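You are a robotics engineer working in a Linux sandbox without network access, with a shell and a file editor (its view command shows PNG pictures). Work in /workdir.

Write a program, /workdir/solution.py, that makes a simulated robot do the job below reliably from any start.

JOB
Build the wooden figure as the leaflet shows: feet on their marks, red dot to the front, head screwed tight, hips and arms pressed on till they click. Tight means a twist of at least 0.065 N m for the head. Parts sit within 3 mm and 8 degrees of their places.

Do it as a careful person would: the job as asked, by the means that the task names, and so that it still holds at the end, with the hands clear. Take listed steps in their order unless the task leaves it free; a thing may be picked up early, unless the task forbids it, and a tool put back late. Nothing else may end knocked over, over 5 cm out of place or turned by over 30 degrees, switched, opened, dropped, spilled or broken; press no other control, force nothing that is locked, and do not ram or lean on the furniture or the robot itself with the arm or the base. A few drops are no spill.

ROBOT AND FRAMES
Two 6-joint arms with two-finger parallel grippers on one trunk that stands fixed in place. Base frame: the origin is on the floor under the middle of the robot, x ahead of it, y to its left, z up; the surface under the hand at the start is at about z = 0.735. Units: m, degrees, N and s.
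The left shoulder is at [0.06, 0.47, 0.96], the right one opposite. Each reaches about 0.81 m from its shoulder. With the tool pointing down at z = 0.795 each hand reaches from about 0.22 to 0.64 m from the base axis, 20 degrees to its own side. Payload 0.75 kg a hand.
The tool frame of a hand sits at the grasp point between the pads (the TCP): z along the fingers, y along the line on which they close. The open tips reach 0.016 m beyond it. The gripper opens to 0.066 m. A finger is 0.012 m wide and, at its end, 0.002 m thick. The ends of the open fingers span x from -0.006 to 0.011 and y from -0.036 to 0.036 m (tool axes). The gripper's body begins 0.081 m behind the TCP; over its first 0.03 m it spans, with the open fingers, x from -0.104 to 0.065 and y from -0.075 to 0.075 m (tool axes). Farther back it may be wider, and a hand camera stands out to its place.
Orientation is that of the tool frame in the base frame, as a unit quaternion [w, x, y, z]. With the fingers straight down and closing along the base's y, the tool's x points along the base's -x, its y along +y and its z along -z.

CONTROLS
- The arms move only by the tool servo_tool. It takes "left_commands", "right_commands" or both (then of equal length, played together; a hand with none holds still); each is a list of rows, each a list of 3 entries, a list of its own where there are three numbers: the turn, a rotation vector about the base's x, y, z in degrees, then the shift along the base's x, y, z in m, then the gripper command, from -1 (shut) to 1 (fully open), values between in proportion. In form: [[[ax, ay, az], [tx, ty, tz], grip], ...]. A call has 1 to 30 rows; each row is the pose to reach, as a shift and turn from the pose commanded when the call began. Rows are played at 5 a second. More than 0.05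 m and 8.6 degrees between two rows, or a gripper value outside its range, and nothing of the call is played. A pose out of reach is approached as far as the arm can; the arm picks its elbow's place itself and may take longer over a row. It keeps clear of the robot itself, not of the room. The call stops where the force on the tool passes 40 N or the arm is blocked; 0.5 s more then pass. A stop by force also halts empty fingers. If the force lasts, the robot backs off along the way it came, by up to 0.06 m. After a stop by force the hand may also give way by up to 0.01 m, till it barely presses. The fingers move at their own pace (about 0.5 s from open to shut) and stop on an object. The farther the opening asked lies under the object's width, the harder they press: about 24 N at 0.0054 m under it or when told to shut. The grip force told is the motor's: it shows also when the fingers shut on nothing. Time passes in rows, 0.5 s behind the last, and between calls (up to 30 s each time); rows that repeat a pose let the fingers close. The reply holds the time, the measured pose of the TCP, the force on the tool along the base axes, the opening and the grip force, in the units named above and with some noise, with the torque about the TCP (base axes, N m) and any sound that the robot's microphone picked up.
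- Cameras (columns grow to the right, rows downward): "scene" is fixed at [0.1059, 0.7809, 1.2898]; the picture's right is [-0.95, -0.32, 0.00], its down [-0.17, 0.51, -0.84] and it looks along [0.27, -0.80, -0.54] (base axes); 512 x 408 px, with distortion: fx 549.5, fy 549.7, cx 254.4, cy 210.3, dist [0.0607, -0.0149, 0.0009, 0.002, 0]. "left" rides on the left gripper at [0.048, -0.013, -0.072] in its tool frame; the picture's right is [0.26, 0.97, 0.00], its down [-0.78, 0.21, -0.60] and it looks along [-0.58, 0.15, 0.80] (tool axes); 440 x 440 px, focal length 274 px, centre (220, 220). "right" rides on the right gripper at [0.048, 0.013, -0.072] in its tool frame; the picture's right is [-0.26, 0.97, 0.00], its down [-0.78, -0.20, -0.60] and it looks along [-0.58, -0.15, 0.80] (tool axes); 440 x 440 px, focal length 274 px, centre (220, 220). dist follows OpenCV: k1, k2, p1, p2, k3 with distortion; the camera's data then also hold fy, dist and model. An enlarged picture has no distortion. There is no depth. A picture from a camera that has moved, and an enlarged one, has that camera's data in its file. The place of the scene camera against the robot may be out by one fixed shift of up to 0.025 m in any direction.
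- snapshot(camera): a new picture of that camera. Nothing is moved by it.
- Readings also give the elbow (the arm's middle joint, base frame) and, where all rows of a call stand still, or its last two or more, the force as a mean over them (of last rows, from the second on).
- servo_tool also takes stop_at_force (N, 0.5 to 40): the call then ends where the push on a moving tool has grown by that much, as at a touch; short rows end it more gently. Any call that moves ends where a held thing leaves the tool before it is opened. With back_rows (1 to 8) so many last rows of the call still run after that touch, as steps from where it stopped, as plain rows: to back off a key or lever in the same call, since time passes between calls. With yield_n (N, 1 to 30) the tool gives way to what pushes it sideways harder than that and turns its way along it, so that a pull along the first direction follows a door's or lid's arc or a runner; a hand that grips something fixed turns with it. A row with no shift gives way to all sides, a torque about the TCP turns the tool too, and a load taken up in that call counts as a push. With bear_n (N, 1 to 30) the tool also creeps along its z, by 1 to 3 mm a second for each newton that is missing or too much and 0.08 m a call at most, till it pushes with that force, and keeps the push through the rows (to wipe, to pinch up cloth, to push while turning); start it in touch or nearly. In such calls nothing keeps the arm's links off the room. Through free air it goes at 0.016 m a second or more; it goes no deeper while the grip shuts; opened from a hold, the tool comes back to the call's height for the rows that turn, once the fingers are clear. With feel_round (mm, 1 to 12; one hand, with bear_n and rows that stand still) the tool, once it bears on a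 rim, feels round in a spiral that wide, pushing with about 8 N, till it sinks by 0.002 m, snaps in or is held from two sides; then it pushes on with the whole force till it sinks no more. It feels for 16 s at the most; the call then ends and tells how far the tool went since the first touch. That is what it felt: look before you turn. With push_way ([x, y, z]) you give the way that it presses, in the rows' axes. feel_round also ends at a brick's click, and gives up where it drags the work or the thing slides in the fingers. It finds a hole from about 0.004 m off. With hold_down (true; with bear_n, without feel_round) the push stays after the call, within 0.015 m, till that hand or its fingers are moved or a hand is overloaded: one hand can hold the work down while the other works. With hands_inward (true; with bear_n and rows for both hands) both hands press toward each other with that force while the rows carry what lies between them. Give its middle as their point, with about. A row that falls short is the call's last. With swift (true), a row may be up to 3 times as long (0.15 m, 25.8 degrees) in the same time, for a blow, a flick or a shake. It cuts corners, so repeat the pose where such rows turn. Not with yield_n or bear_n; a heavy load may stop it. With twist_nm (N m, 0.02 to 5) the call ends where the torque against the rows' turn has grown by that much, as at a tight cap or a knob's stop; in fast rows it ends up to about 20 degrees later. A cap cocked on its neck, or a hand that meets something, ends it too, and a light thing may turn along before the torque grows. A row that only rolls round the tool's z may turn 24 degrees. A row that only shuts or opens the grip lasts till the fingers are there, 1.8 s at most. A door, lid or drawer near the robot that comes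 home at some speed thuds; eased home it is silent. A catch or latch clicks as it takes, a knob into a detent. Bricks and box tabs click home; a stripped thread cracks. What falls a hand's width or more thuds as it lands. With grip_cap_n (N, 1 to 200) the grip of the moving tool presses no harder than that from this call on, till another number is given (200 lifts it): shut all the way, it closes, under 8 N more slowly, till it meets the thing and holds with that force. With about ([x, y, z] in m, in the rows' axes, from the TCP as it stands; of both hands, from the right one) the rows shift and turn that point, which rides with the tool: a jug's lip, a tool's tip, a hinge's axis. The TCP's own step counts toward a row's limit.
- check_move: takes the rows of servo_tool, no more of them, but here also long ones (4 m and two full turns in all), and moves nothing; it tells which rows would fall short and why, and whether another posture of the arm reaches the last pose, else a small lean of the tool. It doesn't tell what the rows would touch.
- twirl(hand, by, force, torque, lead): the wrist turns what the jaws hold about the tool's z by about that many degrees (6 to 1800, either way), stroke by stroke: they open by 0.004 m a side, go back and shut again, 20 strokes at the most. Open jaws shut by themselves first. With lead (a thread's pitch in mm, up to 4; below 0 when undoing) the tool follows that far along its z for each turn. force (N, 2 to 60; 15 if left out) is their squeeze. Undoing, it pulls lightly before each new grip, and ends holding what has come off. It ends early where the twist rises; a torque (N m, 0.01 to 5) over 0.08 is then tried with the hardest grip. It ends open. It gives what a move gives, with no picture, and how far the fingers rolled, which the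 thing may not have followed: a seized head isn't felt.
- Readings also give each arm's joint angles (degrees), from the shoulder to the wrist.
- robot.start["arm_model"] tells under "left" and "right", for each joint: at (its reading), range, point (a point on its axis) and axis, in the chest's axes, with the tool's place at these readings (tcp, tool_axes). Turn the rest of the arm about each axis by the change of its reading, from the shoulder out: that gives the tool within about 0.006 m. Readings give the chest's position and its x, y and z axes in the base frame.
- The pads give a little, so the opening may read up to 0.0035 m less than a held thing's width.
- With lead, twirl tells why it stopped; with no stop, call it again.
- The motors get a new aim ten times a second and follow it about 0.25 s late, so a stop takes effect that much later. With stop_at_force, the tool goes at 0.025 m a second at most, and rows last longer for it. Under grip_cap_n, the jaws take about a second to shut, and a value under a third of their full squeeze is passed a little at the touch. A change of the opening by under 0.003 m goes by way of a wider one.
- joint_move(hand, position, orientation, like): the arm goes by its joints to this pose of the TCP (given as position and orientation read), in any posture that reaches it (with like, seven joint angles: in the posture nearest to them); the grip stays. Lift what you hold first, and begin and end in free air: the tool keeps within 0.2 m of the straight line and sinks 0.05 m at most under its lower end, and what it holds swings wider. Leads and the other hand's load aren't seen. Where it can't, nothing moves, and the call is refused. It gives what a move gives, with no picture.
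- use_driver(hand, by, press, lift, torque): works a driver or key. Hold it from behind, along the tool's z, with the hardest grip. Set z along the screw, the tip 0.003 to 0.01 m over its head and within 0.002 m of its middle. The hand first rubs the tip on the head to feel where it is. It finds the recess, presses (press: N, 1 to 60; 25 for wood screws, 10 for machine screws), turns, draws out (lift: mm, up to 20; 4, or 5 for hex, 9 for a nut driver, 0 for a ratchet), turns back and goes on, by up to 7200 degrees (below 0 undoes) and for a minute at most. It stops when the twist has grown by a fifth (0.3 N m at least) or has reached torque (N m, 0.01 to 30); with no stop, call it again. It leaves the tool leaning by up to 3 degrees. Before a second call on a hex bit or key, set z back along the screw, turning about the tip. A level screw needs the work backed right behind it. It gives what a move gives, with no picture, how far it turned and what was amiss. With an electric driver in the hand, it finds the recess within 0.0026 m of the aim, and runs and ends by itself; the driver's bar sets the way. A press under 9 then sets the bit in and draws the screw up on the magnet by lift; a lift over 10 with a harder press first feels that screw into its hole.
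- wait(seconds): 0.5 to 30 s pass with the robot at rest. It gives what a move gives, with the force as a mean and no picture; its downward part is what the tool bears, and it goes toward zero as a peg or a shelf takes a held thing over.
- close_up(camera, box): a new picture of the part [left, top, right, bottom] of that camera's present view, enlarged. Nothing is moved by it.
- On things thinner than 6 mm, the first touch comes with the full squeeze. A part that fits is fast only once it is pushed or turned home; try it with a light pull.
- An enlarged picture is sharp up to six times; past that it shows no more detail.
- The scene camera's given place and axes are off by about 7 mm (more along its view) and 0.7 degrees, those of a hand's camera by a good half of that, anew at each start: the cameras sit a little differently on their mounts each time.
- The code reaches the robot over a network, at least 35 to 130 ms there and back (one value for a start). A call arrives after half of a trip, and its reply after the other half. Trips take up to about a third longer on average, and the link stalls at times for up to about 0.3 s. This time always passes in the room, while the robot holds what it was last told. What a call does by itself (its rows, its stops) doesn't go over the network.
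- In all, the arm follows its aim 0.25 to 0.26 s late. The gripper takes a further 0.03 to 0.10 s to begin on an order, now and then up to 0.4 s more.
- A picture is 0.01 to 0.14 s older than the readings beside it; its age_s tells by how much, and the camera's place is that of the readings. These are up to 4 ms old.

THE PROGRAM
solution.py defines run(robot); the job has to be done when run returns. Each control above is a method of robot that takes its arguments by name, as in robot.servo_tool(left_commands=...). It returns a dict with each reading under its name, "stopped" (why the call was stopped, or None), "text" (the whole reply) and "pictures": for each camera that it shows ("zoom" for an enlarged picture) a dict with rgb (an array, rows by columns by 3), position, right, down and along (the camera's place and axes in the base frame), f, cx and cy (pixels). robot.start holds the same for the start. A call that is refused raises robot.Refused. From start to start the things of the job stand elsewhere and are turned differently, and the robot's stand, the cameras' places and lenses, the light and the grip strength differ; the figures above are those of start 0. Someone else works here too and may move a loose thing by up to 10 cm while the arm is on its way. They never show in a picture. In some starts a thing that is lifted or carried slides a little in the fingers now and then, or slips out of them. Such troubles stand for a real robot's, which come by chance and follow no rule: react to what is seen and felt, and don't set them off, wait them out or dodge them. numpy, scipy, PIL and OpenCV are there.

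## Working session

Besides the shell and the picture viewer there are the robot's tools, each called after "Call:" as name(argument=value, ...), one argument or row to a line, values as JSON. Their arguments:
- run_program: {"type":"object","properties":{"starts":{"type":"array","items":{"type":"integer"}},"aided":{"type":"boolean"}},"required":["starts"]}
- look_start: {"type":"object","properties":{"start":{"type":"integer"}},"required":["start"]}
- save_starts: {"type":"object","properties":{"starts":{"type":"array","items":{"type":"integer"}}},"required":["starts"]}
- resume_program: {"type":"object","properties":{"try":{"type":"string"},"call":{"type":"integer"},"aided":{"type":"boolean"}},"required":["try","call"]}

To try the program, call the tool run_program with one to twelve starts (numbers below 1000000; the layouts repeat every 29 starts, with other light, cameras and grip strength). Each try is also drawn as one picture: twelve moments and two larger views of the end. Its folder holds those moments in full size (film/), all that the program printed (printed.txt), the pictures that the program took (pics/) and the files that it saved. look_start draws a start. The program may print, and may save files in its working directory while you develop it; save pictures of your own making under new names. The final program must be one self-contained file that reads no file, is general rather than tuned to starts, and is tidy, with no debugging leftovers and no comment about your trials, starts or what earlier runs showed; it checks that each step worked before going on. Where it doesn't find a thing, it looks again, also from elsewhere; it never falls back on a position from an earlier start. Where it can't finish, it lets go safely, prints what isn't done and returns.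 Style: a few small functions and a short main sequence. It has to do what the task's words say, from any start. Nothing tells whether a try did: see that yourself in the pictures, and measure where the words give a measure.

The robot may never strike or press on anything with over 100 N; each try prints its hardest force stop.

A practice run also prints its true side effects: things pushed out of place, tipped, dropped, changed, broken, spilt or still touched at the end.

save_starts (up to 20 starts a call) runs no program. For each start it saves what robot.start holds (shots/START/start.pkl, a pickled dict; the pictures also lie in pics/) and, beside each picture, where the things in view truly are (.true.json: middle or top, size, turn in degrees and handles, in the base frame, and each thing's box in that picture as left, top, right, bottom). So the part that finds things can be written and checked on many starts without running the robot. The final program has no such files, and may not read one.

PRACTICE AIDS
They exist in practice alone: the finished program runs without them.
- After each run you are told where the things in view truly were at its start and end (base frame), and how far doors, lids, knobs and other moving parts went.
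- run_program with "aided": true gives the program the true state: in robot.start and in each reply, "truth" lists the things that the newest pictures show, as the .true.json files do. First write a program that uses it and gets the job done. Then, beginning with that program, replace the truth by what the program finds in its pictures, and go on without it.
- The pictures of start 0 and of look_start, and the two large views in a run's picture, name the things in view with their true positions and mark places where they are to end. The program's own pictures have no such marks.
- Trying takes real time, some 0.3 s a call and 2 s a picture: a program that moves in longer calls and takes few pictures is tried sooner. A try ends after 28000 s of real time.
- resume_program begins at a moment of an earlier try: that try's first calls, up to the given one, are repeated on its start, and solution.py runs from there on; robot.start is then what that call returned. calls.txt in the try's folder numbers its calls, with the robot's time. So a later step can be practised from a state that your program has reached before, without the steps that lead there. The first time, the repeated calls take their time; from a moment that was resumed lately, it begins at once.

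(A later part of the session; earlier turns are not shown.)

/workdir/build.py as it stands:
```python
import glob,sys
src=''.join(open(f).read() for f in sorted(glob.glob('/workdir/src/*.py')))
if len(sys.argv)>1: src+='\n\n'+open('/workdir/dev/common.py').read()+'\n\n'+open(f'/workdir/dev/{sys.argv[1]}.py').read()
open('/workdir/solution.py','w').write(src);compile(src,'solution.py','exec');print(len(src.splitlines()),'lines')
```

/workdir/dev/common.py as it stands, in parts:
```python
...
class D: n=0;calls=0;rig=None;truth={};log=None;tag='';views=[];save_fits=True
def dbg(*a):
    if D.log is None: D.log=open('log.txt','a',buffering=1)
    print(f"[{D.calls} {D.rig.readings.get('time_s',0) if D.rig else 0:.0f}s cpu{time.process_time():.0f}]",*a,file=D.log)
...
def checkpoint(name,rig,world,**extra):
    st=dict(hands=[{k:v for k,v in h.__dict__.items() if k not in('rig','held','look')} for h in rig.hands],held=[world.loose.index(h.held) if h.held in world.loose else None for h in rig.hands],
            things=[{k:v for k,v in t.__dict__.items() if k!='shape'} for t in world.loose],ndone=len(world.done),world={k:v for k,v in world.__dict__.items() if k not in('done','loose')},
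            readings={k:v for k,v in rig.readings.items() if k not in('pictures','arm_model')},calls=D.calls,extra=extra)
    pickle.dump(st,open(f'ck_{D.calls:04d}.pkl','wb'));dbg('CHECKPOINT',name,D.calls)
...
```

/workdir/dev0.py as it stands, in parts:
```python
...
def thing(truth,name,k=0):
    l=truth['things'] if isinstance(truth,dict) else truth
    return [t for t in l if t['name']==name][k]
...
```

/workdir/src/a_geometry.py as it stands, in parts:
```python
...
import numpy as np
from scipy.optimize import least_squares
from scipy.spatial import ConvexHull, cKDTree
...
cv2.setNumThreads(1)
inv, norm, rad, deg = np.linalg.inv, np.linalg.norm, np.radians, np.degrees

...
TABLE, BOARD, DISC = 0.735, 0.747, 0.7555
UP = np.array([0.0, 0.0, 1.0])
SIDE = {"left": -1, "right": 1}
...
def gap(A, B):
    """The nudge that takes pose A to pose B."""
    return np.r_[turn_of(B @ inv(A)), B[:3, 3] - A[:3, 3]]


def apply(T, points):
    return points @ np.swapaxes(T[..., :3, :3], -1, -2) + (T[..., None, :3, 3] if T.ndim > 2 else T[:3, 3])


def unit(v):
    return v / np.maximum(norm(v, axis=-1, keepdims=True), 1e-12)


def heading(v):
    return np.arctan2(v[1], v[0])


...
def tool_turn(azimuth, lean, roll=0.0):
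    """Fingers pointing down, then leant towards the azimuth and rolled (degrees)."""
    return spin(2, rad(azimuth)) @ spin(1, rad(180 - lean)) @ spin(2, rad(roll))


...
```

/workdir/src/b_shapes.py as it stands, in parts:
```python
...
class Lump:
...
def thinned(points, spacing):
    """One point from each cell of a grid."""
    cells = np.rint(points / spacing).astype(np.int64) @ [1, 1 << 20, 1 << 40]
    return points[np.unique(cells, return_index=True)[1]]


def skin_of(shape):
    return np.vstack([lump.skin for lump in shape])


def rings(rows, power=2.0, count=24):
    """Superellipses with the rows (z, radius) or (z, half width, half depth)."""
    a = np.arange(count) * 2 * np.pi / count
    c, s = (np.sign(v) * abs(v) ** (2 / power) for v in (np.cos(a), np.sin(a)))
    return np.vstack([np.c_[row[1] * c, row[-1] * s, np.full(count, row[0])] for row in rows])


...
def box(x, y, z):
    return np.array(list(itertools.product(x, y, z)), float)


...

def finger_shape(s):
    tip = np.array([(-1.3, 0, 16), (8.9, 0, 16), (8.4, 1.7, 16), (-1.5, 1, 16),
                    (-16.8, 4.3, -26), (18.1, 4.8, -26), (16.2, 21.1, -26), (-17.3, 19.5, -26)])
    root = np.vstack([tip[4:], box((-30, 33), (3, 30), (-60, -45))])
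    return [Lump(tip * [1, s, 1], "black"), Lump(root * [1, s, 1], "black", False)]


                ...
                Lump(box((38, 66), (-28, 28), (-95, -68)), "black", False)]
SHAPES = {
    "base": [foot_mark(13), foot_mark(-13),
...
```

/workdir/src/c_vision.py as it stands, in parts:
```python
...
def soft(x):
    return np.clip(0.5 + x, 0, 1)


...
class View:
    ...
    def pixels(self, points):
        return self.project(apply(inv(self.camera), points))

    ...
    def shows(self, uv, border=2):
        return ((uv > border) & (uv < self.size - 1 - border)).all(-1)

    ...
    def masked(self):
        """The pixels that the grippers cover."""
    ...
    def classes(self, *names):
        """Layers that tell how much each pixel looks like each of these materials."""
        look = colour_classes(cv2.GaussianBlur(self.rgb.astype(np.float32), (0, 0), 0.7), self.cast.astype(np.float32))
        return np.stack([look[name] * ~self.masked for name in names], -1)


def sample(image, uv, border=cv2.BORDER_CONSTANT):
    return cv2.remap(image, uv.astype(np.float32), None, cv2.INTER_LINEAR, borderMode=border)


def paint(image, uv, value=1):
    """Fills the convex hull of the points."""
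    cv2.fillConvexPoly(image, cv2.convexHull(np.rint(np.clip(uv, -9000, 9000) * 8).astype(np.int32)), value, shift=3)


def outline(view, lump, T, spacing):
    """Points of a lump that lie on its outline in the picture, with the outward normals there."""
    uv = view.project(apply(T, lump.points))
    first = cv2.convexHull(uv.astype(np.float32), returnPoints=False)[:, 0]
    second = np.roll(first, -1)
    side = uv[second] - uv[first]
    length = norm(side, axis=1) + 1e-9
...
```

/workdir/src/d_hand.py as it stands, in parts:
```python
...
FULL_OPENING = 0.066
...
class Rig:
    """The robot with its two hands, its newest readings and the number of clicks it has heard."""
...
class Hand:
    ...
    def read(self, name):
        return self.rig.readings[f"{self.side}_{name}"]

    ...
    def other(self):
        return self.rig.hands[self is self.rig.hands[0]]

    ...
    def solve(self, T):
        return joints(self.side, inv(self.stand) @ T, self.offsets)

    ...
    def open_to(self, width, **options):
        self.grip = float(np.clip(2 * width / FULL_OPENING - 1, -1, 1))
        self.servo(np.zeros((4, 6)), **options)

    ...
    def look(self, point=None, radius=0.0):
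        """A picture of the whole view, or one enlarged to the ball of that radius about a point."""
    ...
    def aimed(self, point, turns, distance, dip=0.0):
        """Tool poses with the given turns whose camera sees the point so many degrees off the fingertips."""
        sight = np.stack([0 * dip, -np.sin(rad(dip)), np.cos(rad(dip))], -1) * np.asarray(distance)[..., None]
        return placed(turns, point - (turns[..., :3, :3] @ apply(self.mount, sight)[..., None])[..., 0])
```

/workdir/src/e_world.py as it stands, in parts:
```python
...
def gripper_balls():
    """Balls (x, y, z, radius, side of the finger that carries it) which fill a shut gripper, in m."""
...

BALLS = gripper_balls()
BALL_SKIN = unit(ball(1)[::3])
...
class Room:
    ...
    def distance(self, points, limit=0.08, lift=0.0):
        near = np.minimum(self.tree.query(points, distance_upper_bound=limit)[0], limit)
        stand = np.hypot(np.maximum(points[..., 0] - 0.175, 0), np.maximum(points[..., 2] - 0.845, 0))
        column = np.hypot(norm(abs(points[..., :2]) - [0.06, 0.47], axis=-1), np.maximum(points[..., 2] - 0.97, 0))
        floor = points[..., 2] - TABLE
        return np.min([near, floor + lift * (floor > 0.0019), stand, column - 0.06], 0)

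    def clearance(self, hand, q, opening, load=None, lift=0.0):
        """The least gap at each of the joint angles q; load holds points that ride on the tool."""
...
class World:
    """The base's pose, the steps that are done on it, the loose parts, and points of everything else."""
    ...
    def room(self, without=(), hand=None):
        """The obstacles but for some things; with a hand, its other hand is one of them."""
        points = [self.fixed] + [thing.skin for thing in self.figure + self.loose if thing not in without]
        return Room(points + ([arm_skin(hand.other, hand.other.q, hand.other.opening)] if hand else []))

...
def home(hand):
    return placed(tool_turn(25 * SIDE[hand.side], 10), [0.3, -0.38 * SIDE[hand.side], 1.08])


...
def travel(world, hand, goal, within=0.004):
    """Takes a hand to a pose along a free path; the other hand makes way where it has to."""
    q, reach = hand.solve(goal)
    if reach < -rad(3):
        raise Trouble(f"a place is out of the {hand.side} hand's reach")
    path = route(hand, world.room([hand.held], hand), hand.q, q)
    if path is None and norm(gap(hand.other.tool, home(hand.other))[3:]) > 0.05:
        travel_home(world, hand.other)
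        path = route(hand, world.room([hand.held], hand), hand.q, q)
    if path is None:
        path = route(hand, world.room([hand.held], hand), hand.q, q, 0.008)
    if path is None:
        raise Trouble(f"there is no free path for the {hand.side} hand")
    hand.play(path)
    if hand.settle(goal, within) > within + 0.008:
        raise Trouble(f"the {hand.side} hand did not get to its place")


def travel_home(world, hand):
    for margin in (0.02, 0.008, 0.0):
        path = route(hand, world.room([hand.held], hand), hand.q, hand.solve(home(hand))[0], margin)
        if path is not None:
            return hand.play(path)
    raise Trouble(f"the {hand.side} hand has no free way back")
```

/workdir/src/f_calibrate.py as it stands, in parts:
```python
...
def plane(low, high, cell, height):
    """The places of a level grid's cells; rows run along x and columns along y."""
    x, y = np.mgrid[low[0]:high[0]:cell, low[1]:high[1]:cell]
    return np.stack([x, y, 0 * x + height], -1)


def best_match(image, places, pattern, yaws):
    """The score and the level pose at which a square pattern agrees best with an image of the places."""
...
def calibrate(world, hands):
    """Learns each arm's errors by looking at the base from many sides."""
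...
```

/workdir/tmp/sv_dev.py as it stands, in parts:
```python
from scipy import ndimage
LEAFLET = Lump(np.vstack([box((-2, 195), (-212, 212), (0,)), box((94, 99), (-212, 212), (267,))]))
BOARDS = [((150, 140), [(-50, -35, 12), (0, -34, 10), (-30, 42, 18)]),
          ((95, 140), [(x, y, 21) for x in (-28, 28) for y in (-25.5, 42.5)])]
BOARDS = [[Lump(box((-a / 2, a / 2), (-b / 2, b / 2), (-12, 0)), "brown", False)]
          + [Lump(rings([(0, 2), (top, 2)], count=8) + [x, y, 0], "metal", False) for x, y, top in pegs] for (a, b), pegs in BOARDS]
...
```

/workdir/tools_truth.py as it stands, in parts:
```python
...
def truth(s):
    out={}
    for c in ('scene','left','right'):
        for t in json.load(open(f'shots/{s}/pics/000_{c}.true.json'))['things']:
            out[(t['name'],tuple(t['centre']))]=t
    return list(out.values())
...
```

```bash
cd /workdir; python3 - <<'E'
p='src/a_geometry.py';s=open(p).read()
s=s.replace("from scipy.optimize","from scipy import ndimage\nfrom scipy.optimize")
s=s.replace("inv, norm, rad, deg =","RANDOM = np.random.default_rng(0)\ninv, norm, rad, deg =")
open(p,'w').write(s)
p='src/b_shapes.py';s=open(p).read()
s=s.replace('''def finger_shape''','''def board_shape(x, y, pegs):
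    return [Lump(box((-x, x), (-y, y), (-12, 0)), "brown")] + [
        Lump(rings([(0, 2), (top, 2)], count=8) + [*place, 0], "metal") for *place, top in pegs]


def finger_shape''')
s=s.replace('''SHAPES = {''','''LEAFLET = Lump(np.vstack([box((-2, 195), (-212, 212), (0,)), box((94, 99), (-212, 212), (267,))]))
BOARDS = [board_shape(75, 70, [(-50, -35, 12), (0, -34, 10), (-30, 42, 18)]),
          board_shape(47.5, 70, box((-28, 28), (-25.5, 42.5), (21,)))]
SHAPES = {''')
open(p,'w').write(s)
p='src/c_vision.py';s=open(p).read()
s=s.replace('''        return np.stack([look[name] * ~self.masked for name in names], -1)
''','''        return np.stack([look[name] * ~self.masked for name in names], -1)

    @cached_property
    def layers(self):
        return (100 * self.classes("wood", "blue", "brown", "paper", "cloth")).astype(np.uint8)

    @cached_property
    def woodenness(self):
        """From 100 where a pixel shows wood, or shade close to it, to -100 where it shows something else."""
        layers = self.classes("wood", "blue", "brown", "paper", "cloth")
        near = cv2.dilate(layers[..., 0], np.ones((int(0.07 * self.f) | 1,) * 2, np.uint8)) * ~self.masked
        shade = near * np.maximum(1 - layers.sum(2), 0)
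        return np.clip(layers @ [100, -100, -100, -70, -70] + 70 * shade, -100, 100).astype(np.int8)

    def sees(self, point):
        uv = self.pixels(point)
        return self.shows(uv, 0.03 * self.f) and not self.masked[int(uv[1]), int(uv[0])]
''')
open(p,'w').write(s)
E
cat > src/g_survey.py <<'E'


# ---------------------------------------------------------------- surveying the table

CELL = 0.003
MAP = plane((0.15, -0.45), (0.9, 0.7), CELL, TABLE)


def covering_views(world, hands, points, count):
    """(hand, pose, points shown from a new side) for views that show the points from as many sides as may be."""
    options, sights = [], []
    for hand in hands:
        azimuth, lean, roll, distance = RANDOM.uniform((-40, -30, -50, 0.22), (130, 30, 50, 0.34), (1500, 4)).T
        poses = hand.aimed(RANDOM.choice(points, 1500), tool_turn(azimuth * SIDE[hand.side], lean, roll), distance, 14.0)
        q, reach = hand.solve(poses)
        poses, q = poses[reach > rad(10)], q[reach > rad(10)]
        poses = poses[world.room().clearance(hand, q, FULL_OPENING) > 0.025]
        eyes, X = (poses @ hand.mount)[:, None, :3, 3] - points, apply(inv(poses @ hand.mount), points)
        u, v = X[..., 0] / X[..., 2], X[..., 1] / X[..., 2]
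        shown = (X[..., 2] > 0) & (abs(u) < np.clip(0.36 - 0.25 * v, 0, 0.7) + 0.4 * (v < -0.2)) & (abs(v) < 0.68)
        over_stand = -eyes[..., 0] * (STAND[1] - points[:, 2]) < eyes[..., 2] * (points[:, 0] - STAND[0])
        worth = shown * over_stand * np.minimum(0.35 / norm(X, axis=2), 1) ** 2
        options += [(hand, pose) for pose in poses]
        sights.append(np.dstack([unit(eyes), worth]).astype(np.float32))
    sights, chosen = np.concatenate(sights), []
    novelty, seen = np.ones(sights.shape[:2]), np.zeros(len(points))
    while len(chosen) < min(count, len(options)) and seen.min() < 4.5:
        k = (sights[..., 3] * novelty / (1 + seen) ** 2).sum(1).argmax()
        new = (sights[k, :, 3] * novelty[k] > 0.3) & (seen < 4.5)
        novelty[:, new] = np.minimum(novelty, norm(sights[..., :3] - sights[k, :, :3], axis=2) / 0.7)[:, new]
        seen += sights[k, :, 3] * new
        chosen.append((*options[k], points[new]))
    return sorted(chosen, key=lambda option: (option[0].side, option[0].solve(option[1])[0][5]))


def visit(world, posts):
    """Takes the hands to their posts one after the other, and yields each hand and its points there."""
    for hand, pose, points in posts:
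        travel_home(world, hand.other)
        if hand.opening < FULL_OPENING - 0.003:
            hand.open_to(FULL_OPENING)
        travel(world, hand, pose, 0.02)
        yield hand, points


def votes(views, places):
    """In how many views each place looks like wood, table, board, paper and cloth."""
    return np.moveaxis(sum(sample(view.layers, view.pixels(places)) / np.float32(100) for view in views), -1, 0)


def rectangle(half, x, y):
    """A pattern in the map's cells that fills the ranges x and y."""
    u, v = np.mgrid[-half:half + 1, -half:half + 1] * CELL
    return soft(np.minimum(u - x[0], x[1] - u) / CELL) * soft(np.minimum(v - y[0], y[1] - v) / CELL)


def under(points):
    """The cells of the map under the convex hull of the points."""
    mask = np.zeros(MAP.shape[:2], np.uint8)
    paint(mask, (points - MAP[0, 0])[:, 1::-1] / CELL)
    return mask > 0


def map_table(world, views):
    """Finds the leaflet, the boards and the cloth, and with them the height of the ground on which parts can be."""
    wood, blue, brown, paper, cloth = votes(views, MAP)
    pattern = rectangle(80, (-0.015, 0.03), (-0.225, 0.225)) - 2 * rectangle(80, (0, 0.03), (-0.21, 0.21))
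    leaflet = best_match((blue - paper) / (blue + paper + brown + 1), MAP, pattern, range(-90, 91))[1]
    covered = under(apply(leaflet, LEAFLET.points)) | ndimage.binary_closing(cloth > 0.7 + 4 * blue + wood, iterations=5)
    table = ndimage.binary_opening(blue > 1 + paper, iterations=6)
    ground = np.where(under(apply(world.base, SHAPES["base"][3].points)), DISC, TABLE)
    points, places = [thinned(apply(leaflet, LEAFLET.skin), 0.005)], MAP + (BOARD - TABLE) * UP
    _, blue, brown, paper, _ = votes(views, places)
    for shape in BOARDS:
        a, b, _ = shape[0].points.max(0)
        pattern = 2 * rectangle(45, (-a, a), (-b, b)) - rectangle(45, (-a - 0.02, a + 0.02), (-b - 0.02, b + 0.02))
        pose = best_match((brown - blue) / (brown + blue + paper + 1) * (ground == TABLE), places, pattern,
                          deg(heading(leaflet[:, 0])) + np.arange(-135, -45, 2))[1]
        ground[under(apply(pose, shape[0].points))] = BOARD
        points.append(apply(pose, skin_of(shape)))
    for places in (MAP[::2, ::2] + height * UP for height in np.arange(0.004, 0.085, 0.007)):
        _, blue, brown, paper, cloth = votes(views, places)
        points.append(places[cloth > 0.7 + 4 * (blue + brown + paper)])
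    world.fixed, world.ground = np.vstack(points), np.where(under(MAP[table | (ground > TABLE)]) & ~covered, ground, np.nan)


def wooden_spots(world, views):
    """The places on the ground, beside the figure, at which something wooden rests."""
    places, found = np.dstack([MAP[..., :2], np.nan_to_num(world.ground)]), []
    figure = cKDTree(np.vstack([thing.skin for thing in world.figure[1:]] + [[0, 0, 0]]))
    for height in (0.006, 0.022):
        wood, blue, brown, paper, cloth = votes(views, places + height * UP)
        found.append(wood > 1.7 + 2 * blue + brown + 0.5 * (paper + cloth))
    found = np.any(found, 0) & np.isfinite(world.ground)
    found[found] = figure.query(places[found] + 0.014 * UP)[0] > 0.014
    labels, count = ndimage.label(ndimage.binary_dilation(found), np.ones((3, 3)))
    groups = [places[found & (labels == k + 1)] for k in range(count)]
    return np.array([group.mean(0) for group in groups if len(group) > 4])
E
python3 - <<'E'
p='/workdir/src/e_world.py';s=open(p).read()
s=s.replace("stand = np.hypot(np.maximum(points[..., 0] - 0.175, 0), np.maximum(points[..., 2] - 0.845, 0))","stand = norm(np.maximum(points[..., ::2] - STAND, 0), axis=-1)")
s=s.replace("BALLS = gripper_balls()","STAND = (0.175, 0.845)\nBALLS = gripper_balls()")
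s=s.replace('''    if path is None and norm(gap(hand.other.tool, home(hand.other))[3:]) > 0.05:
''','''    if path is None:
''')
s=s.replace('''def travel_home(world, hand):
''','''def travel_home(world, hand):
    if norm(gap(hand.tool, home(hand))[3:]) < 0.05:
        return
''')
open(p,'w').write(s)
E
cat > dev/sv.py <<'E'
def pack(V): return [(None,{k:x for k,x in v.__dict__.items() if k in('rgb','f','centre','size','camera','cast')},[T for _,T in v.fingers]+[inv(v.camera)@T for _,T in v.other_hand]) for v in V]
def run(robot):
    rig=Rig(robot);world=World();D.rig=rig;hands=rig.hands
    try:
        calibrate(world,rig.hands);checkpoint('cal',rig,world)
        wide=[hand.look() for hand,_ in visit(world,covering_views(world,hands,plane((0.2,-0.32),(0.67,0.43),0.04,TABLE).reshape(-1,3),11))]
        map_table(world,wide);spots=wooden_spots(world,wide);dbg('spots',len(spots));close=[]
        world.fixed=np.vstack([world.fixed]+[spots+[0,0,h] for h in np.arange(0,.11,.01)])
        for hand,points in visit(world,covering_views(world,hands,spots+0.025*UP,12)):
            wide.append(hand.look());close+=[hand.look(p,0.06) for p in points];dbg(len(points))
        checkpoint('views',rig,world)
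        pickle.dump((pack(wide+close),list(D.truth.values()),world.base),open('survey.pkl','wb'))
    except Exception: dbg(traceback.format_exc());print('EXC')
E
python3 build.py sv; free -m
```

```text
1631 lines
               total        used        free      shared  buff/cache   available
Mem:            3984         319        3437          13         450        3665
Swap:              0           0           0
```

Call:
run_program(
  starts=[0,1,4,5,6,13,18,21],
  aided=true,
)

```text
start 0: the program ran to its end; ended at 179 s after 156 calls; force stops 0; side effects: none; picture: runs/020_start0/film.png
truly, at the start (base frame, m): figure base middle [0.326, 0.131, 0.807], turned -83.0 degrees; shin with foot middle [0.509, 0.153, 0.763], turned -77.0 degrees; thigh middle [0.514, 0.248, 0.763], turned -67.0 degrees; shin with foot middle [0.318, 0.376, 0.763], turned -110.0 degrees; thigh middle [0.516, 0.373, 0.763], turned -170.0 degrees; waist ball middle [0.201, 0.212, 0.742], turned 123.0 degrees; chest piece middle [0.435, 0.061, 0.756], turned 104.0 degrees; neck middle [0.278, -0.106, 0.74], turned 76.0 degrees; hips with spine middle [0.537, -0.024, 0.774], turned 94.0 degrees; head middle [0.374, -0.087, 0.764], turned -90.0 degrees; hanging arm middle [0.294, 0.271, 0.742], turned -175.0 degrees; waving arm middle [0.247, -0.027, 0.742], turned -138.0 degrees; trunk parts board middle [0.41, -0.037, 0.749], turned -90.0 degrees; leg parts board middle [0.41, 0.285, 0.751], turned -90.0 degrees; leaflet middle [0.642, 0.127, 0.868], turned -90.0 degrees; yellow t-shirt middle [0.402, 0.519, 0.761], its own corners (two of the hem, then the upper outer ends) [[0.42, 0.511, 0.736], [0.386, 0.57, 0.736], [0.364, 0.606, 0.74],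 [0.469, 0.446, 0.736]], the middle of its top edge [0.402, 0.634, 0.736], 24% lying open
truly, at the end (base frame, m): figure base middle [0.326, 0.131, 0.807], turned -83.0 degrees; shin with foot middle [0.509, 0.153, 0.763], turned -77.0 degrees; thigh middle [0.514, 0.248, 0.763], turned -67.0 degrees; shin with foot middle [0.318, 0.376, 0.763], turned -110.0 degrees; thigh middle [0.516, 0.373, 0.763], turned -170.0 degrees; waist ball middle [0.201, 0.212, 0.742], turned 123.0 degrees; chest piece middle [0.435, 0.061, 0.756], turned 104.0 degrees; neck middle [0.278, -0.106, 0.74], turned 76.0 degrees; hips with spine middle [0.537, -0.024, 0.774], turned 94.0 degrees; head middle [0.374, -0.087, 0.764], turned -90.0 degrees; hanging arm middle [0.294, 0.271, 0.742], turned -175.0 degrees; waving arm middle [0.247, -0.027, 0.742], turned -138.0 degrees; trunk parts board middle [0.41, -0.037, 0.749], turned -90.0 degrees; yellow t-shirt middle [0.402, 0.519, 0.761], its own corners (two of the hem, then the upper outer ends) [[0.42, 0.511, 0.736], [0.386, 0.57, 0.736], [0.364, 0.606, 0.74], [0.469, 0.446, 0.736]], the middle of its top edge [0.402, 0.634, 0.736], 24% lying open; leg parts board middle [0.41, 0.285, 0.751], turned -90.0 degrees

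start 1: the program ran to its end; ended at 200 s after 163 calls; force stops 0; side effects: none; picture: runs/020_start1/film.png
truly, at the start (base frame, m): figure base middle [0.361, 0.087, 0.807], turned -90.0 degrees; shin with foot middle [0.25, 0.01, 0.763], turned 39.0 degrees; thigh middle [0.498, 0.183, 0.744], turned -170.0 degrees; shin with foot middle [0.5, 0.044, 0.763], turned -58.0 degrees; thigh middle [0.244, 0.182, 0.763], turned 180.0 degrees; waist ball middle [0.515, -0.192, 0.742], turned 179.0 degrees; chest piece middle [0.463, -0.043, 0.768], turned 157.0 degrees; neck middle [0.465, 0.09, 0.74], turned -36.0 degrees; hips with spine middle [0.456, -0.18, 0.786], turned 180.0 degrees; head middle [0.424, -0.137, 0.764], turned -90.0 degrees; hanging arm middle [0.325, 0.236, 0.742], turned -158.0 degrees; waving arm middle [0.333, -0.082, 0.742], turned -96.0 degrees; leg parts board middle [0.46, 0.266, 0.751], turned -99.0 degrees; trunk parts board middle [0.46, -0.087, 0.749], turned -90.0 degrees; leaflet middle [0.679, 0.087, 0.868], turned -86.0 degrees; yellow t-shirt middle [0.452, 0.469, 0.761], its own corners (two of the hem, then the upper outer ends) [[0.47, 0.461, 0.736], [0.436, 0.519, 0.736], [0.414, 0.556, 0.74], [0.519, 0.396, 0.736]], the middle of its top edge [0.452, 0.584, 0.736], 24% lying open
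truly, at the end (base frame, m): figure base middle [0.361, 0.087, 0.807], turned -90.0 degrees; shin with foot middle [0.25, 0.01, 0.763], turned 39.0 degrees; thigh middle [0.498, 0.183, 0.744], turned -170.0 degrees; shin with foot middle [0.5, 0.044, 0.763], turned -58.0 degrees; thigh middle [0.244, 0.182, 0.763], turned 180.0 degrees; waist ball middle [0.515, -0.192, 0.742], turned 179.0 degrees; chest piece middle [0.463, -0.043, 0.768], turned 157.0 degrees; neck middle [0.465, 0.09, 0.74], turned -36.0 degrees; hips with spine middle [0.456, -0.18, 0.786], turned 180.0 degrees; head middle [0.424, -0.137, 0.764], turned -90.0 degrees; hanging arm middle [0.325, 0.236, 0.742], turned -158.0 degrees; waving arm middle [0.333, -0.082, 0.742], turned -96.0 degrees; trunk parts board middle [0.46, -0.087, 0.749], turned -90.0 degrees; yellow t-shirt middle [0.452, 0.469, 0.761], its own corners (two of the hem, then the upper outer ends) [[0.47, 0.461, 0.736], [0.436, 0.519, 0.736], [0.414, 0.556, 0.74], [0.519, 0.396, 0.736]], the middle of its top edge [0.452, 0.584, 0.736], 24% lying open; leg parts board middle [0.46, 0.266, 0.751], turned -99.0 degrees

start 4: the program ran to its end; ended at 181 s after 151 calls; force stops 0; side effects: none; picture: runs/020_start4/film.png
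truly, at the start (base frame, m): figure base middle [0.501, 0.085, 0.807], turned 88.0 degrees; shin with foot middle [0.569, 0.266, 0.743], turned 9.0 degrees; thigh middle [0.509, 0.337, 0.763], turned -115.0 degrees; shin with foot middle [0.292, 0.138, 0.763], turned 152.0 degrees; thigh middle [0.402, 0.047, 0.763], turned 162.0 degrees; waist ball middle [0.4, 0.129, 0.742], turned -10.0 degrees; chest piece middle [0.337, 0.051, 0.756], turned 81.0 degrees; neck middle [0.347, -0.161, 0.74], turned -40.0 degrees; hips with spine middle [0.511, -0.124, 0.798], turned -87.0 degrees; head middle [0.419, -0.127, 0.764], turned -170.0 degrees; hanging arm middle [0.308, 0.27, 0.742], turned -173.0 degrees; waving arm middle [0.323, -0.078, 0.742], turned -132.0 degrees; leg parts board middle [0.45, 0.231, 0.751], turned -88.0 degrees; yellow t-shirt middle [0.452, 0.469, 0.761], its own corners (two of the hem, then the upper outer ends) [[0.47, 0.461, 0.736], [0.436, 0.519, 0.736], [0.414, 0.556, 0.74], [0.519, 0.396, 0.736]], the middle of its top edge [0.452, 0.584, 0.736], 24% lying open; trunk parts board middle [0.469, -0.084, 0.749], turned -87.0 degrees; leaflet middle [0.689, 0.047, 0.868], turned -89.0 degrees
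truly, at the end (base frame, m): figure base middle [0.501, 0.085, 0.807], turned 88.0 degrees; shin with foot middle [0.569, 0.266, 0.743], turned 9.0 degrees; thigh middle [0.509, 0.337, 0.763], turned -115.0 degrees; shin with foot middle [0.292, 0.138, 0.763], turned 152.0 degrees; thigh middle [0.402, 0.047, 0.763], turned 162.0 degrees; waist ball middle [0.4, 0.129, 0.742], turned -10.0 degrees; chest piece middle [0.337, 0.051, 0.756], turned 81.0 degrees; neck middle [0.347, -0.161, 0.74], turned -40.0 degrees; hips with spine middle [0.511, -0.124, 0.798], turned -87.0 degrees; head middle [0.419, -0.127, 0.764], turned -170.0 degrees; hanging arm middle [0.308, 0.27, 0.742], turned -173.0 degrees; waving arm middle [0.323, -0.078, 0.742], turned -132.0 degrees; trunk parts board middle [0.469, -0.084, 0.749], turned -87.0 degrees; leg parts board middle [0.45, 0.231, 0.751], turned -88.0 degrees; yellow t-shirt middle [0.452, 0.469, 0.761], its own corners (two of the hem, then the upper outer ends) [[0.47, 0.461, 0.736], [0.436, 0.519, 0.736], [0.414, 0.556, 0.74], [0.519, 0.396, 0.736]], the middle of its top edge [0.452, 0.584, 0.736], 24% lying open

start 5: the program ran to its end; ended at 176 s after 156 calls; force stops 0; side effects: none; picture: runs/020_start5/film.png
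truly, at the start (base frame, m): figure base middle [0.328, 0.137, 0.807], turned -87.0 degrees; shin with foot middle [0.53, 0.336, 0.763], turned -84.0 degrees; thigh middle [0.422, 0.366, 0.763], turned -146.0 degrees; shin with foot middle [0.284, 0.373, 0.763], turned -139.0 degrees; thigh middle [0.211, 0.162, 0.763], turned 65.0 degrees; waist ball middle [0.496, 0.126, 0.742], turned -118.0 degrees; chest piece middle [0.517, 0.029, 0.748], turned -90.0 degrees; neck middle [0.451, -0.139, 0.74], turned -98.0 degrees; hips with spine middle [0.512, -0.084, 0.791], turned -4.0 degrees; head middle [0.374, -0.087, 0.764], turned -90.0 degrees; hanging arm middle [0.27, 0.279, 0.742], turned -164.0 degrees; waving arm middle [0.275, -0.066, 0.742], turned -139.0 degrees; leg parts board middle [0.41, 0.285, 0.751], turned -90.0 degrees; yellow t-shirt middle [0.402, 0.519, 0.761], its own corners (two of the hem, then the upper outer ends) [[0.42, 0.511, 0.736], [0.386, 0.57, 0.736], [0.364, 0.606, 0.74], [0.468, 0.446, 0.736]], the middle of its top edge [0.402, 0.634, 0.736], 24% lying open; trunk parts board middle [0.41, -0.037, 0.749], turned -90.0 degrees; leaflet middle [0.643, 0.095, 0.868], turned -89.0 degrees
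truly, at the end (base frame, m): figure base middle [0.328, 0.137, 0.807], turned -87.0 degrees; shin with foot middle [0.53, 0.336, 0.763], turned -84.0 degrees; thigh middle [0.422, 0.366, 0.763], turned -146.0 degrees; shin with foot middle [0.284, 0.373, 0.763], turned -139.0 degrees; thigh middle [0.211, 0.162, 0.763], turned 65.0 degrees; waist ball middle [0.496, 0.126, 0.742], turned -118.0 degrees; chest piece middle [0.517, 0.029, 0.748], turned -90.0 degrees; neck middle [0.451, -0.139, 0.74], turned -98.0 degrees; hips with spine middle [0.512, -0.084, 0.791], turned -4.0 degrees; head middle [0.374, -0.087, 0.764], turned -90.0 degrees; hanging arm middle [0.27, 0.279, 0.742], turned -164.0 degrees; waving arm middle [0.275, -0.066, 0.742], turned -139.0 degrees; trunk parts board middle [0.41, -0.037, 0.749], turned -90.0 degrees; yellow t-shirt middle [0.402, 0.519, 0.761], its own corners (two of the hem, then the upper outer ends) [[0.42, 0.511, 0.736], [0.386, 0.57, 0.736], [0.364, 0.606, 0.74], [0.468, 0.446, 0.736]], the middle of its top edge [0.402, 0.634, 0.736], 24% lying open; leg parts board middle [0.41, 0.285, 0.751], turned -90.0 degrees; leaflet middle [0.643, 0.095, 0.868], turned -89.0 degrees

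start 6: the program ran to its end; ended at 180 s after 158 calls; force stops 0; side effects: none; picture: runs/020_start6/film.png
truly, at the start (base frame, m): figure base middle [0.385, 0.085, 0.807], turned -90.0 degrees; shin with foot middle [0.266, 0.081, 0.763], turned 19.0 degrees; thigh middle [0.513, 0.043, 0.763], turned -20.0 degrees; shin with foot middle [0.406, 0.163, 0.754], turned -2.0 degrees; thigh middle [0.242, 0.144, 0.763], turned -151.0 degrees; waist ball middle [0.48, -0.135, 0.754], turned -100.0 degrees; chest piece middle [0.527, 0.108, 0.756], turned -162.0 degrees; neck middle [0.569, -0.066, 0.74], turned -91.0 degrees; hips with spine middle [0.304, -0.17, 0.786], turned 166.0 degrees; head middle [0.369, -0.155, 0.752], turned 9.0 degrees; hanging arm middle [0.319, 0.24, 0.742], turned 175.0 degrees; waving arm middle [0.323, -0.077, 0.742], turned -140.0 degrees; trunk parts board middle [0.468, -0.088, 0.749], turned -93.0 degrees; leg parts board middle [0.46, 0.261, 0.751], turned -87.0 degrees; yellow t-shirt middle [0.452, 0.469, 0.761], its own corners (two of the hem, then the upper outer ends) [[0.47, 0.461, 0.736], [0.436, 0.52, 0.736], [0.414, 0.556, 0.74], [0.518, 0.396, 0.736]], the middle of its top edge [0.452, 0.584, 0.736], 24% lying open; leaflet middle [0.689, 0.045, 0.868], turned -90.0 degrees
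truly, at the end (base frame, m): figure base middle [0.385, 0.085, 0.807], turned -90.0 degrees; shin with foot middle [0.266, 0.081, 0.763], turned 19.0 degrees; thigh middle [0.513, 0.043, 0.763], turned -20.0 degrees; shin with foot middle [0.406, 0.163, 0.754], turned -2.0 degrees; thigh middle [0.242, 0.144, 0.763], turned -151.0 degrees; waist ball middle [0.48, -0.135, 0.754], turned -100.0 degrees; chest piece middle [0.527, 0.108, 0.756], turned -162.0 degrees; neck middle [0.569, -0.066, 0.74], turned -91.0 degrees; hips with spine middle [0.304, -0.17, 0.786], turned 166.0 degrees; head middle [0.369, -0.155, 0.752], turned 9.0 degrees; hanging arm middle [0.319, 0.24, 0.742], turned 175.0 degrees; waving arm middle [0.323, -0.077, 0.742], turned -140.0 degrees; trunk parts board middle [0.468, -0.088, 0.749], turned -93.0 degrees; yellow t-shirt middle [0.452, 0.469, 0.761], its own corners (two of the hem, then the upper outer ends) [[0.47, 0.461, 0.736], [0.436, 0.52, 0.736], [0.414, 0.556, 0.74], [0.518, 0.396, 0.736]], the middle of its top edge [0.452, 0.584, 0.736], 24% lying open; leg parts board middle [0.46, 0.261, 0.751], turned -87.0 degrees

start 13: the program ran to its end; ended at 185 s after 152 calls; force stops 0; side effects: none; picture: runs/020_start13/film.png
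truly, at the start (base frame, m): figure base middle [0.542, 0.074, 0.807], turned 174.0 degrees; shin with foot middle [0.494, 0.222, 0.775], turned -27.0 degrees; thigh middle [0.349, 0.199, 0.763], turned 72.0 degrees; shin with foot middle [0.357, 0.153, 0.763], turned 176.0 degrees; thigh middle [0.538, 0.196, 0.775], turned -42.0 degrees; waist ball middle [0.662, 0.206, 0.742], turned 38.0 degrees; chest piece middle [0.412, 0.073, 0.756], turned 137.0 degrees; neck middle [0.376, -0.13, 0.74], turned 126.0 degrees; hips with spine middle [0.6, -0.054, 0.798], turned 27.0 degrees; head middle [0.529, -0.149, 0.764], turned -94.0 degrees; hanging arm middle [0.436, 0.216, 0.742], turned -173.0 degrees; waving arm middle [0.397, -0.044, 0.742], turned -126.0 degrees; leg parts board middle [0.56, 0.235, 0.751], turned -90.0 degrees; trunk parts board middle [0.568, -0.101, 0.749], turned -94.0 degrees; yellow t-shirt middle [0.552, 0.469, 0.761], its own corners (two of the hem, then the upper outer ends) [[0.57, 0.461, 0.736], [0.536, 0.519, 0.736], [0.514, 0.556, 0.74], [0.619, 0.396, 0.736]], the middle of its top edge [0.552, 0.584, 0.736], 24% lying open
truly, at the end (base frame, m): figure base middle [0.542, 0.074, 0.807], turned 174.0 degrees; shin with foot middle [0.494, 0.222, 0.775], turned -27.0 degrees; thigh middle [0.349, 0.199, 0.763], turned 72.0 degrees; shin with foot middle [0.357, 0.153, 0.763], turned 176.0 degrees; thigh middle [0.538, 0.196, 0.775], turned -42.0 degrees; waist ball middle [0.662, 0.206, 0.742], turned 38.0 degrees; chest piece middle [0.412, 0.073, 0.756], turned 137.0 degrees; neck middle [0.376, -0.13, 0.74], turned 126.0 degrees; hips with spine middle [0.6, -0.054, 0.798], turned 27.0 degrees; head middle [0.529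, -0.149, 0.764], turned -94.0 degrees; hanging arm middle [0.436, 0.216, 0.742], turned -173.0 degrees; waving arm middle [0.397, -0.044, 0.742], turned -126.0 degrees; trunk parts board middle [0.568, -0.101, 0.749], turned -94.0 degrees; leg parts board middle [0.56, 0.235, 0.751], turned -90.0 degrees; yellow t-shirt middle [0.552, 0.469, 0.761], its own corners (two of the hem, then the upper outer ends) [[0.57, 0.461, 0.736], [0.536, 0.519, 0.736], [0.514, 0.556, 0.74], [0.619, 0.396, 0.736]], the middle of its top edge [0.552, 0.584, 0.736], 24% lying open

start 18: the program ran to its end; ended at 160 s after 151 calls; force stops 0; side effects: none; picture: runs/020_start18/film.png
truly, at the start (base frame, m): figure base middle [0.469, 0.085, 0.807], turned -169.0 degrees; shin with foot middle [0.262, 0.084, 0.763], turned -131.0 degrees; thigh middle [0.416, 0.303, 0.763], turned -119.0 degrees; shin with foot middle [0.541, 0.284, 0.763], turned -56.0 degrees; thigh middle [0.474, 0.201, 0.775], turned -112.0 degrees; waist ball middle [0.265, 0.032, 0.742], turned 130.0 degrees; chest piece middle [0.483, -0.044, 0.768], turned -9.0 degrees; neck middle [0.354, 0.112, 0.74], turned -148.0 degrees; hips with spine middle [0.586, -0.116, 0.781], turned 73.0 degrees; head middle [0.441, -0.102, 0.764], turned 28.0 degrees; hanging arm middle [0.304, 0.205, 0.742], turned 171.0 degrees; waving arm middle [0.291, -0.096, 0.742], turned -117.0 degrees; leg parts board middle [0.452, 0.227, 0.751], turned -92.0 degrees; yellow t-shirt middle [0.452, 0.469, 0.761], its own corners (two of the hem, then the upper outer ends) [[0.47, 0.461, 0.736], [0.436, 0.52, 0.736], [0.414, 0.556, 0.74], [0.518, 0.396, 0.736]], the middle of its top edge [0.452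, 0.584, 0.736], 24% lying open; trunk parts board middle [0.46, -0.087, 0.749], turned -90.0 degrees; leaflet middle [0.679, 0.021, 0.868], turned -90.0 degrees
truly, at the end (base frame, m): figure base middle [0.469, 0.085, 0.807], turned -169.0 degrees; shin with foot middle [0.262, 0.084, 0.763], turned -131.0 degrees; thigh middle [0.416, 0.303, 0.763], turned -119.0 degrees; shin with foot middle [0.541, 0.284, 0.763], turned -56.0 degrees; thigh middle [0.474, 0.201, 0.775], turned -112.0 degrees; waist ball middle [0.265, 0.032, 0.742], turned 130.0 degrees; chest piece middle [0.483, -0.044, 0.768], turned -9.0 degrees; neck middle [0.354, 0.112, 0.74], turned -148.0 degrees; hips with spine middle [0.586, -0.116, 0.781], turned 73.0 degrees; head middle [0.441, -0.102, 0.764], turned 28.0 degrees; hanging arm middle [0.304, 0.205, 0.742], turned 171.0 degrees; waving arm middle [0.291, -0.096, 0.742], turned -117.0 degrees; leg parts board middle [0.452, 0.227, 0.751], turned -92.0 degrees; yellow t-shirt middle [0.452, 0.469, 0.761], its own corners (two of the hem, then the upper outer ends) [[0.47, 0.461, 0.736], [0.436, 0.52, 0.736], [0.414, 0.556, 0.74], [0.518, 0.396, 0.736]], the middle of its top edge [0.452, 0.584, 0.736], 24% lying open; trunk parts board middle [0.46, -0.087, 0.749], turned -90.0 degrees

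start 21: the program ran to its end; ended at 171 s after 158 calls; force stops 0; side effects: none; picture: runs/020_start21/film.png
truly, at the start (base frame, m): figure base middle [0.474, 0.0, 0.807], turned -135.0 degrees; shin with foot middle [0.531, -0.151, 0.763], turned -129.0 degrees; thigh middle [0.637, 0.165, 0.763], turned 45.0 degrees; shin with foot middle [0.369, 0.039, 0.763], turned 62.0 degrees; thigh middle [0.524, -0.086, 0.763], turned -89.0 degrees; waist ball middle [0.407, -0.303, 0.742], turned -49.0 degrees; chest piece middle [0.494, -0.213, 0.756], turned -159.0 degrees; neck middle [0.58, -0.136, 0.74], turned -136.0 degrees; hips with spine middle [0.415, -0.182, 0.798], turned 37.0 degrees; head middle [0.337, -0.193, 0.764], turned 34.0 degrees; hanging arm middle [0.53, 0.154, 0.742], turned 131.0 degrees; waving arm middle [0.316, -0.054, 0.742], turned -156.0 degrees; trunk parts board middle [0.405, -0.175, 0.749], turned -135.0 degrees; leaflet middle [0.66, -0.243, 0.868], turned -135.0 degrees; leg parts board middle [0.633, 0.053, 0.751], turned -135.0 degrees
truly, at the end (base frame, m): figure base middle [0.474, 0.0, 0.807], turned -135.0 degrees; shin with foot middle [0.531, -0.151, 0.763], turned -129.0 degrees; thigh middle [0.637, 0.165, 0.763], turned 45.0 degrees; shin with foot middle [0.369, 0.039, 0.763], turned 62.0 degrees; thigh middle [0.524, -0.086, 0.763], turned -89.0 degrees; waist ball middle [0.407, -0.303, 0.742], turned -49.0 degrees; chest piece middle [0.494, -0.213, 0.756], turned -159.0 degrees; neck middle [0.58, -0.136, 0.74], turned -136.0 degrees; hips with spine middle [0.415, -0.182, 0.798], turned 37.0 degrees; head middle [0.337, -0.193, 0.764], turned 34.0 degrees; hanging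 arm middle [0.53, 0.154, 0.742], turned 131.0 degrees; waving arm middle [0.316, -0.054, 0.742], turned -156.0 degrees; trunk parts board middle [0.405, -0.175, 0.749], turned -135.0 degrees
```

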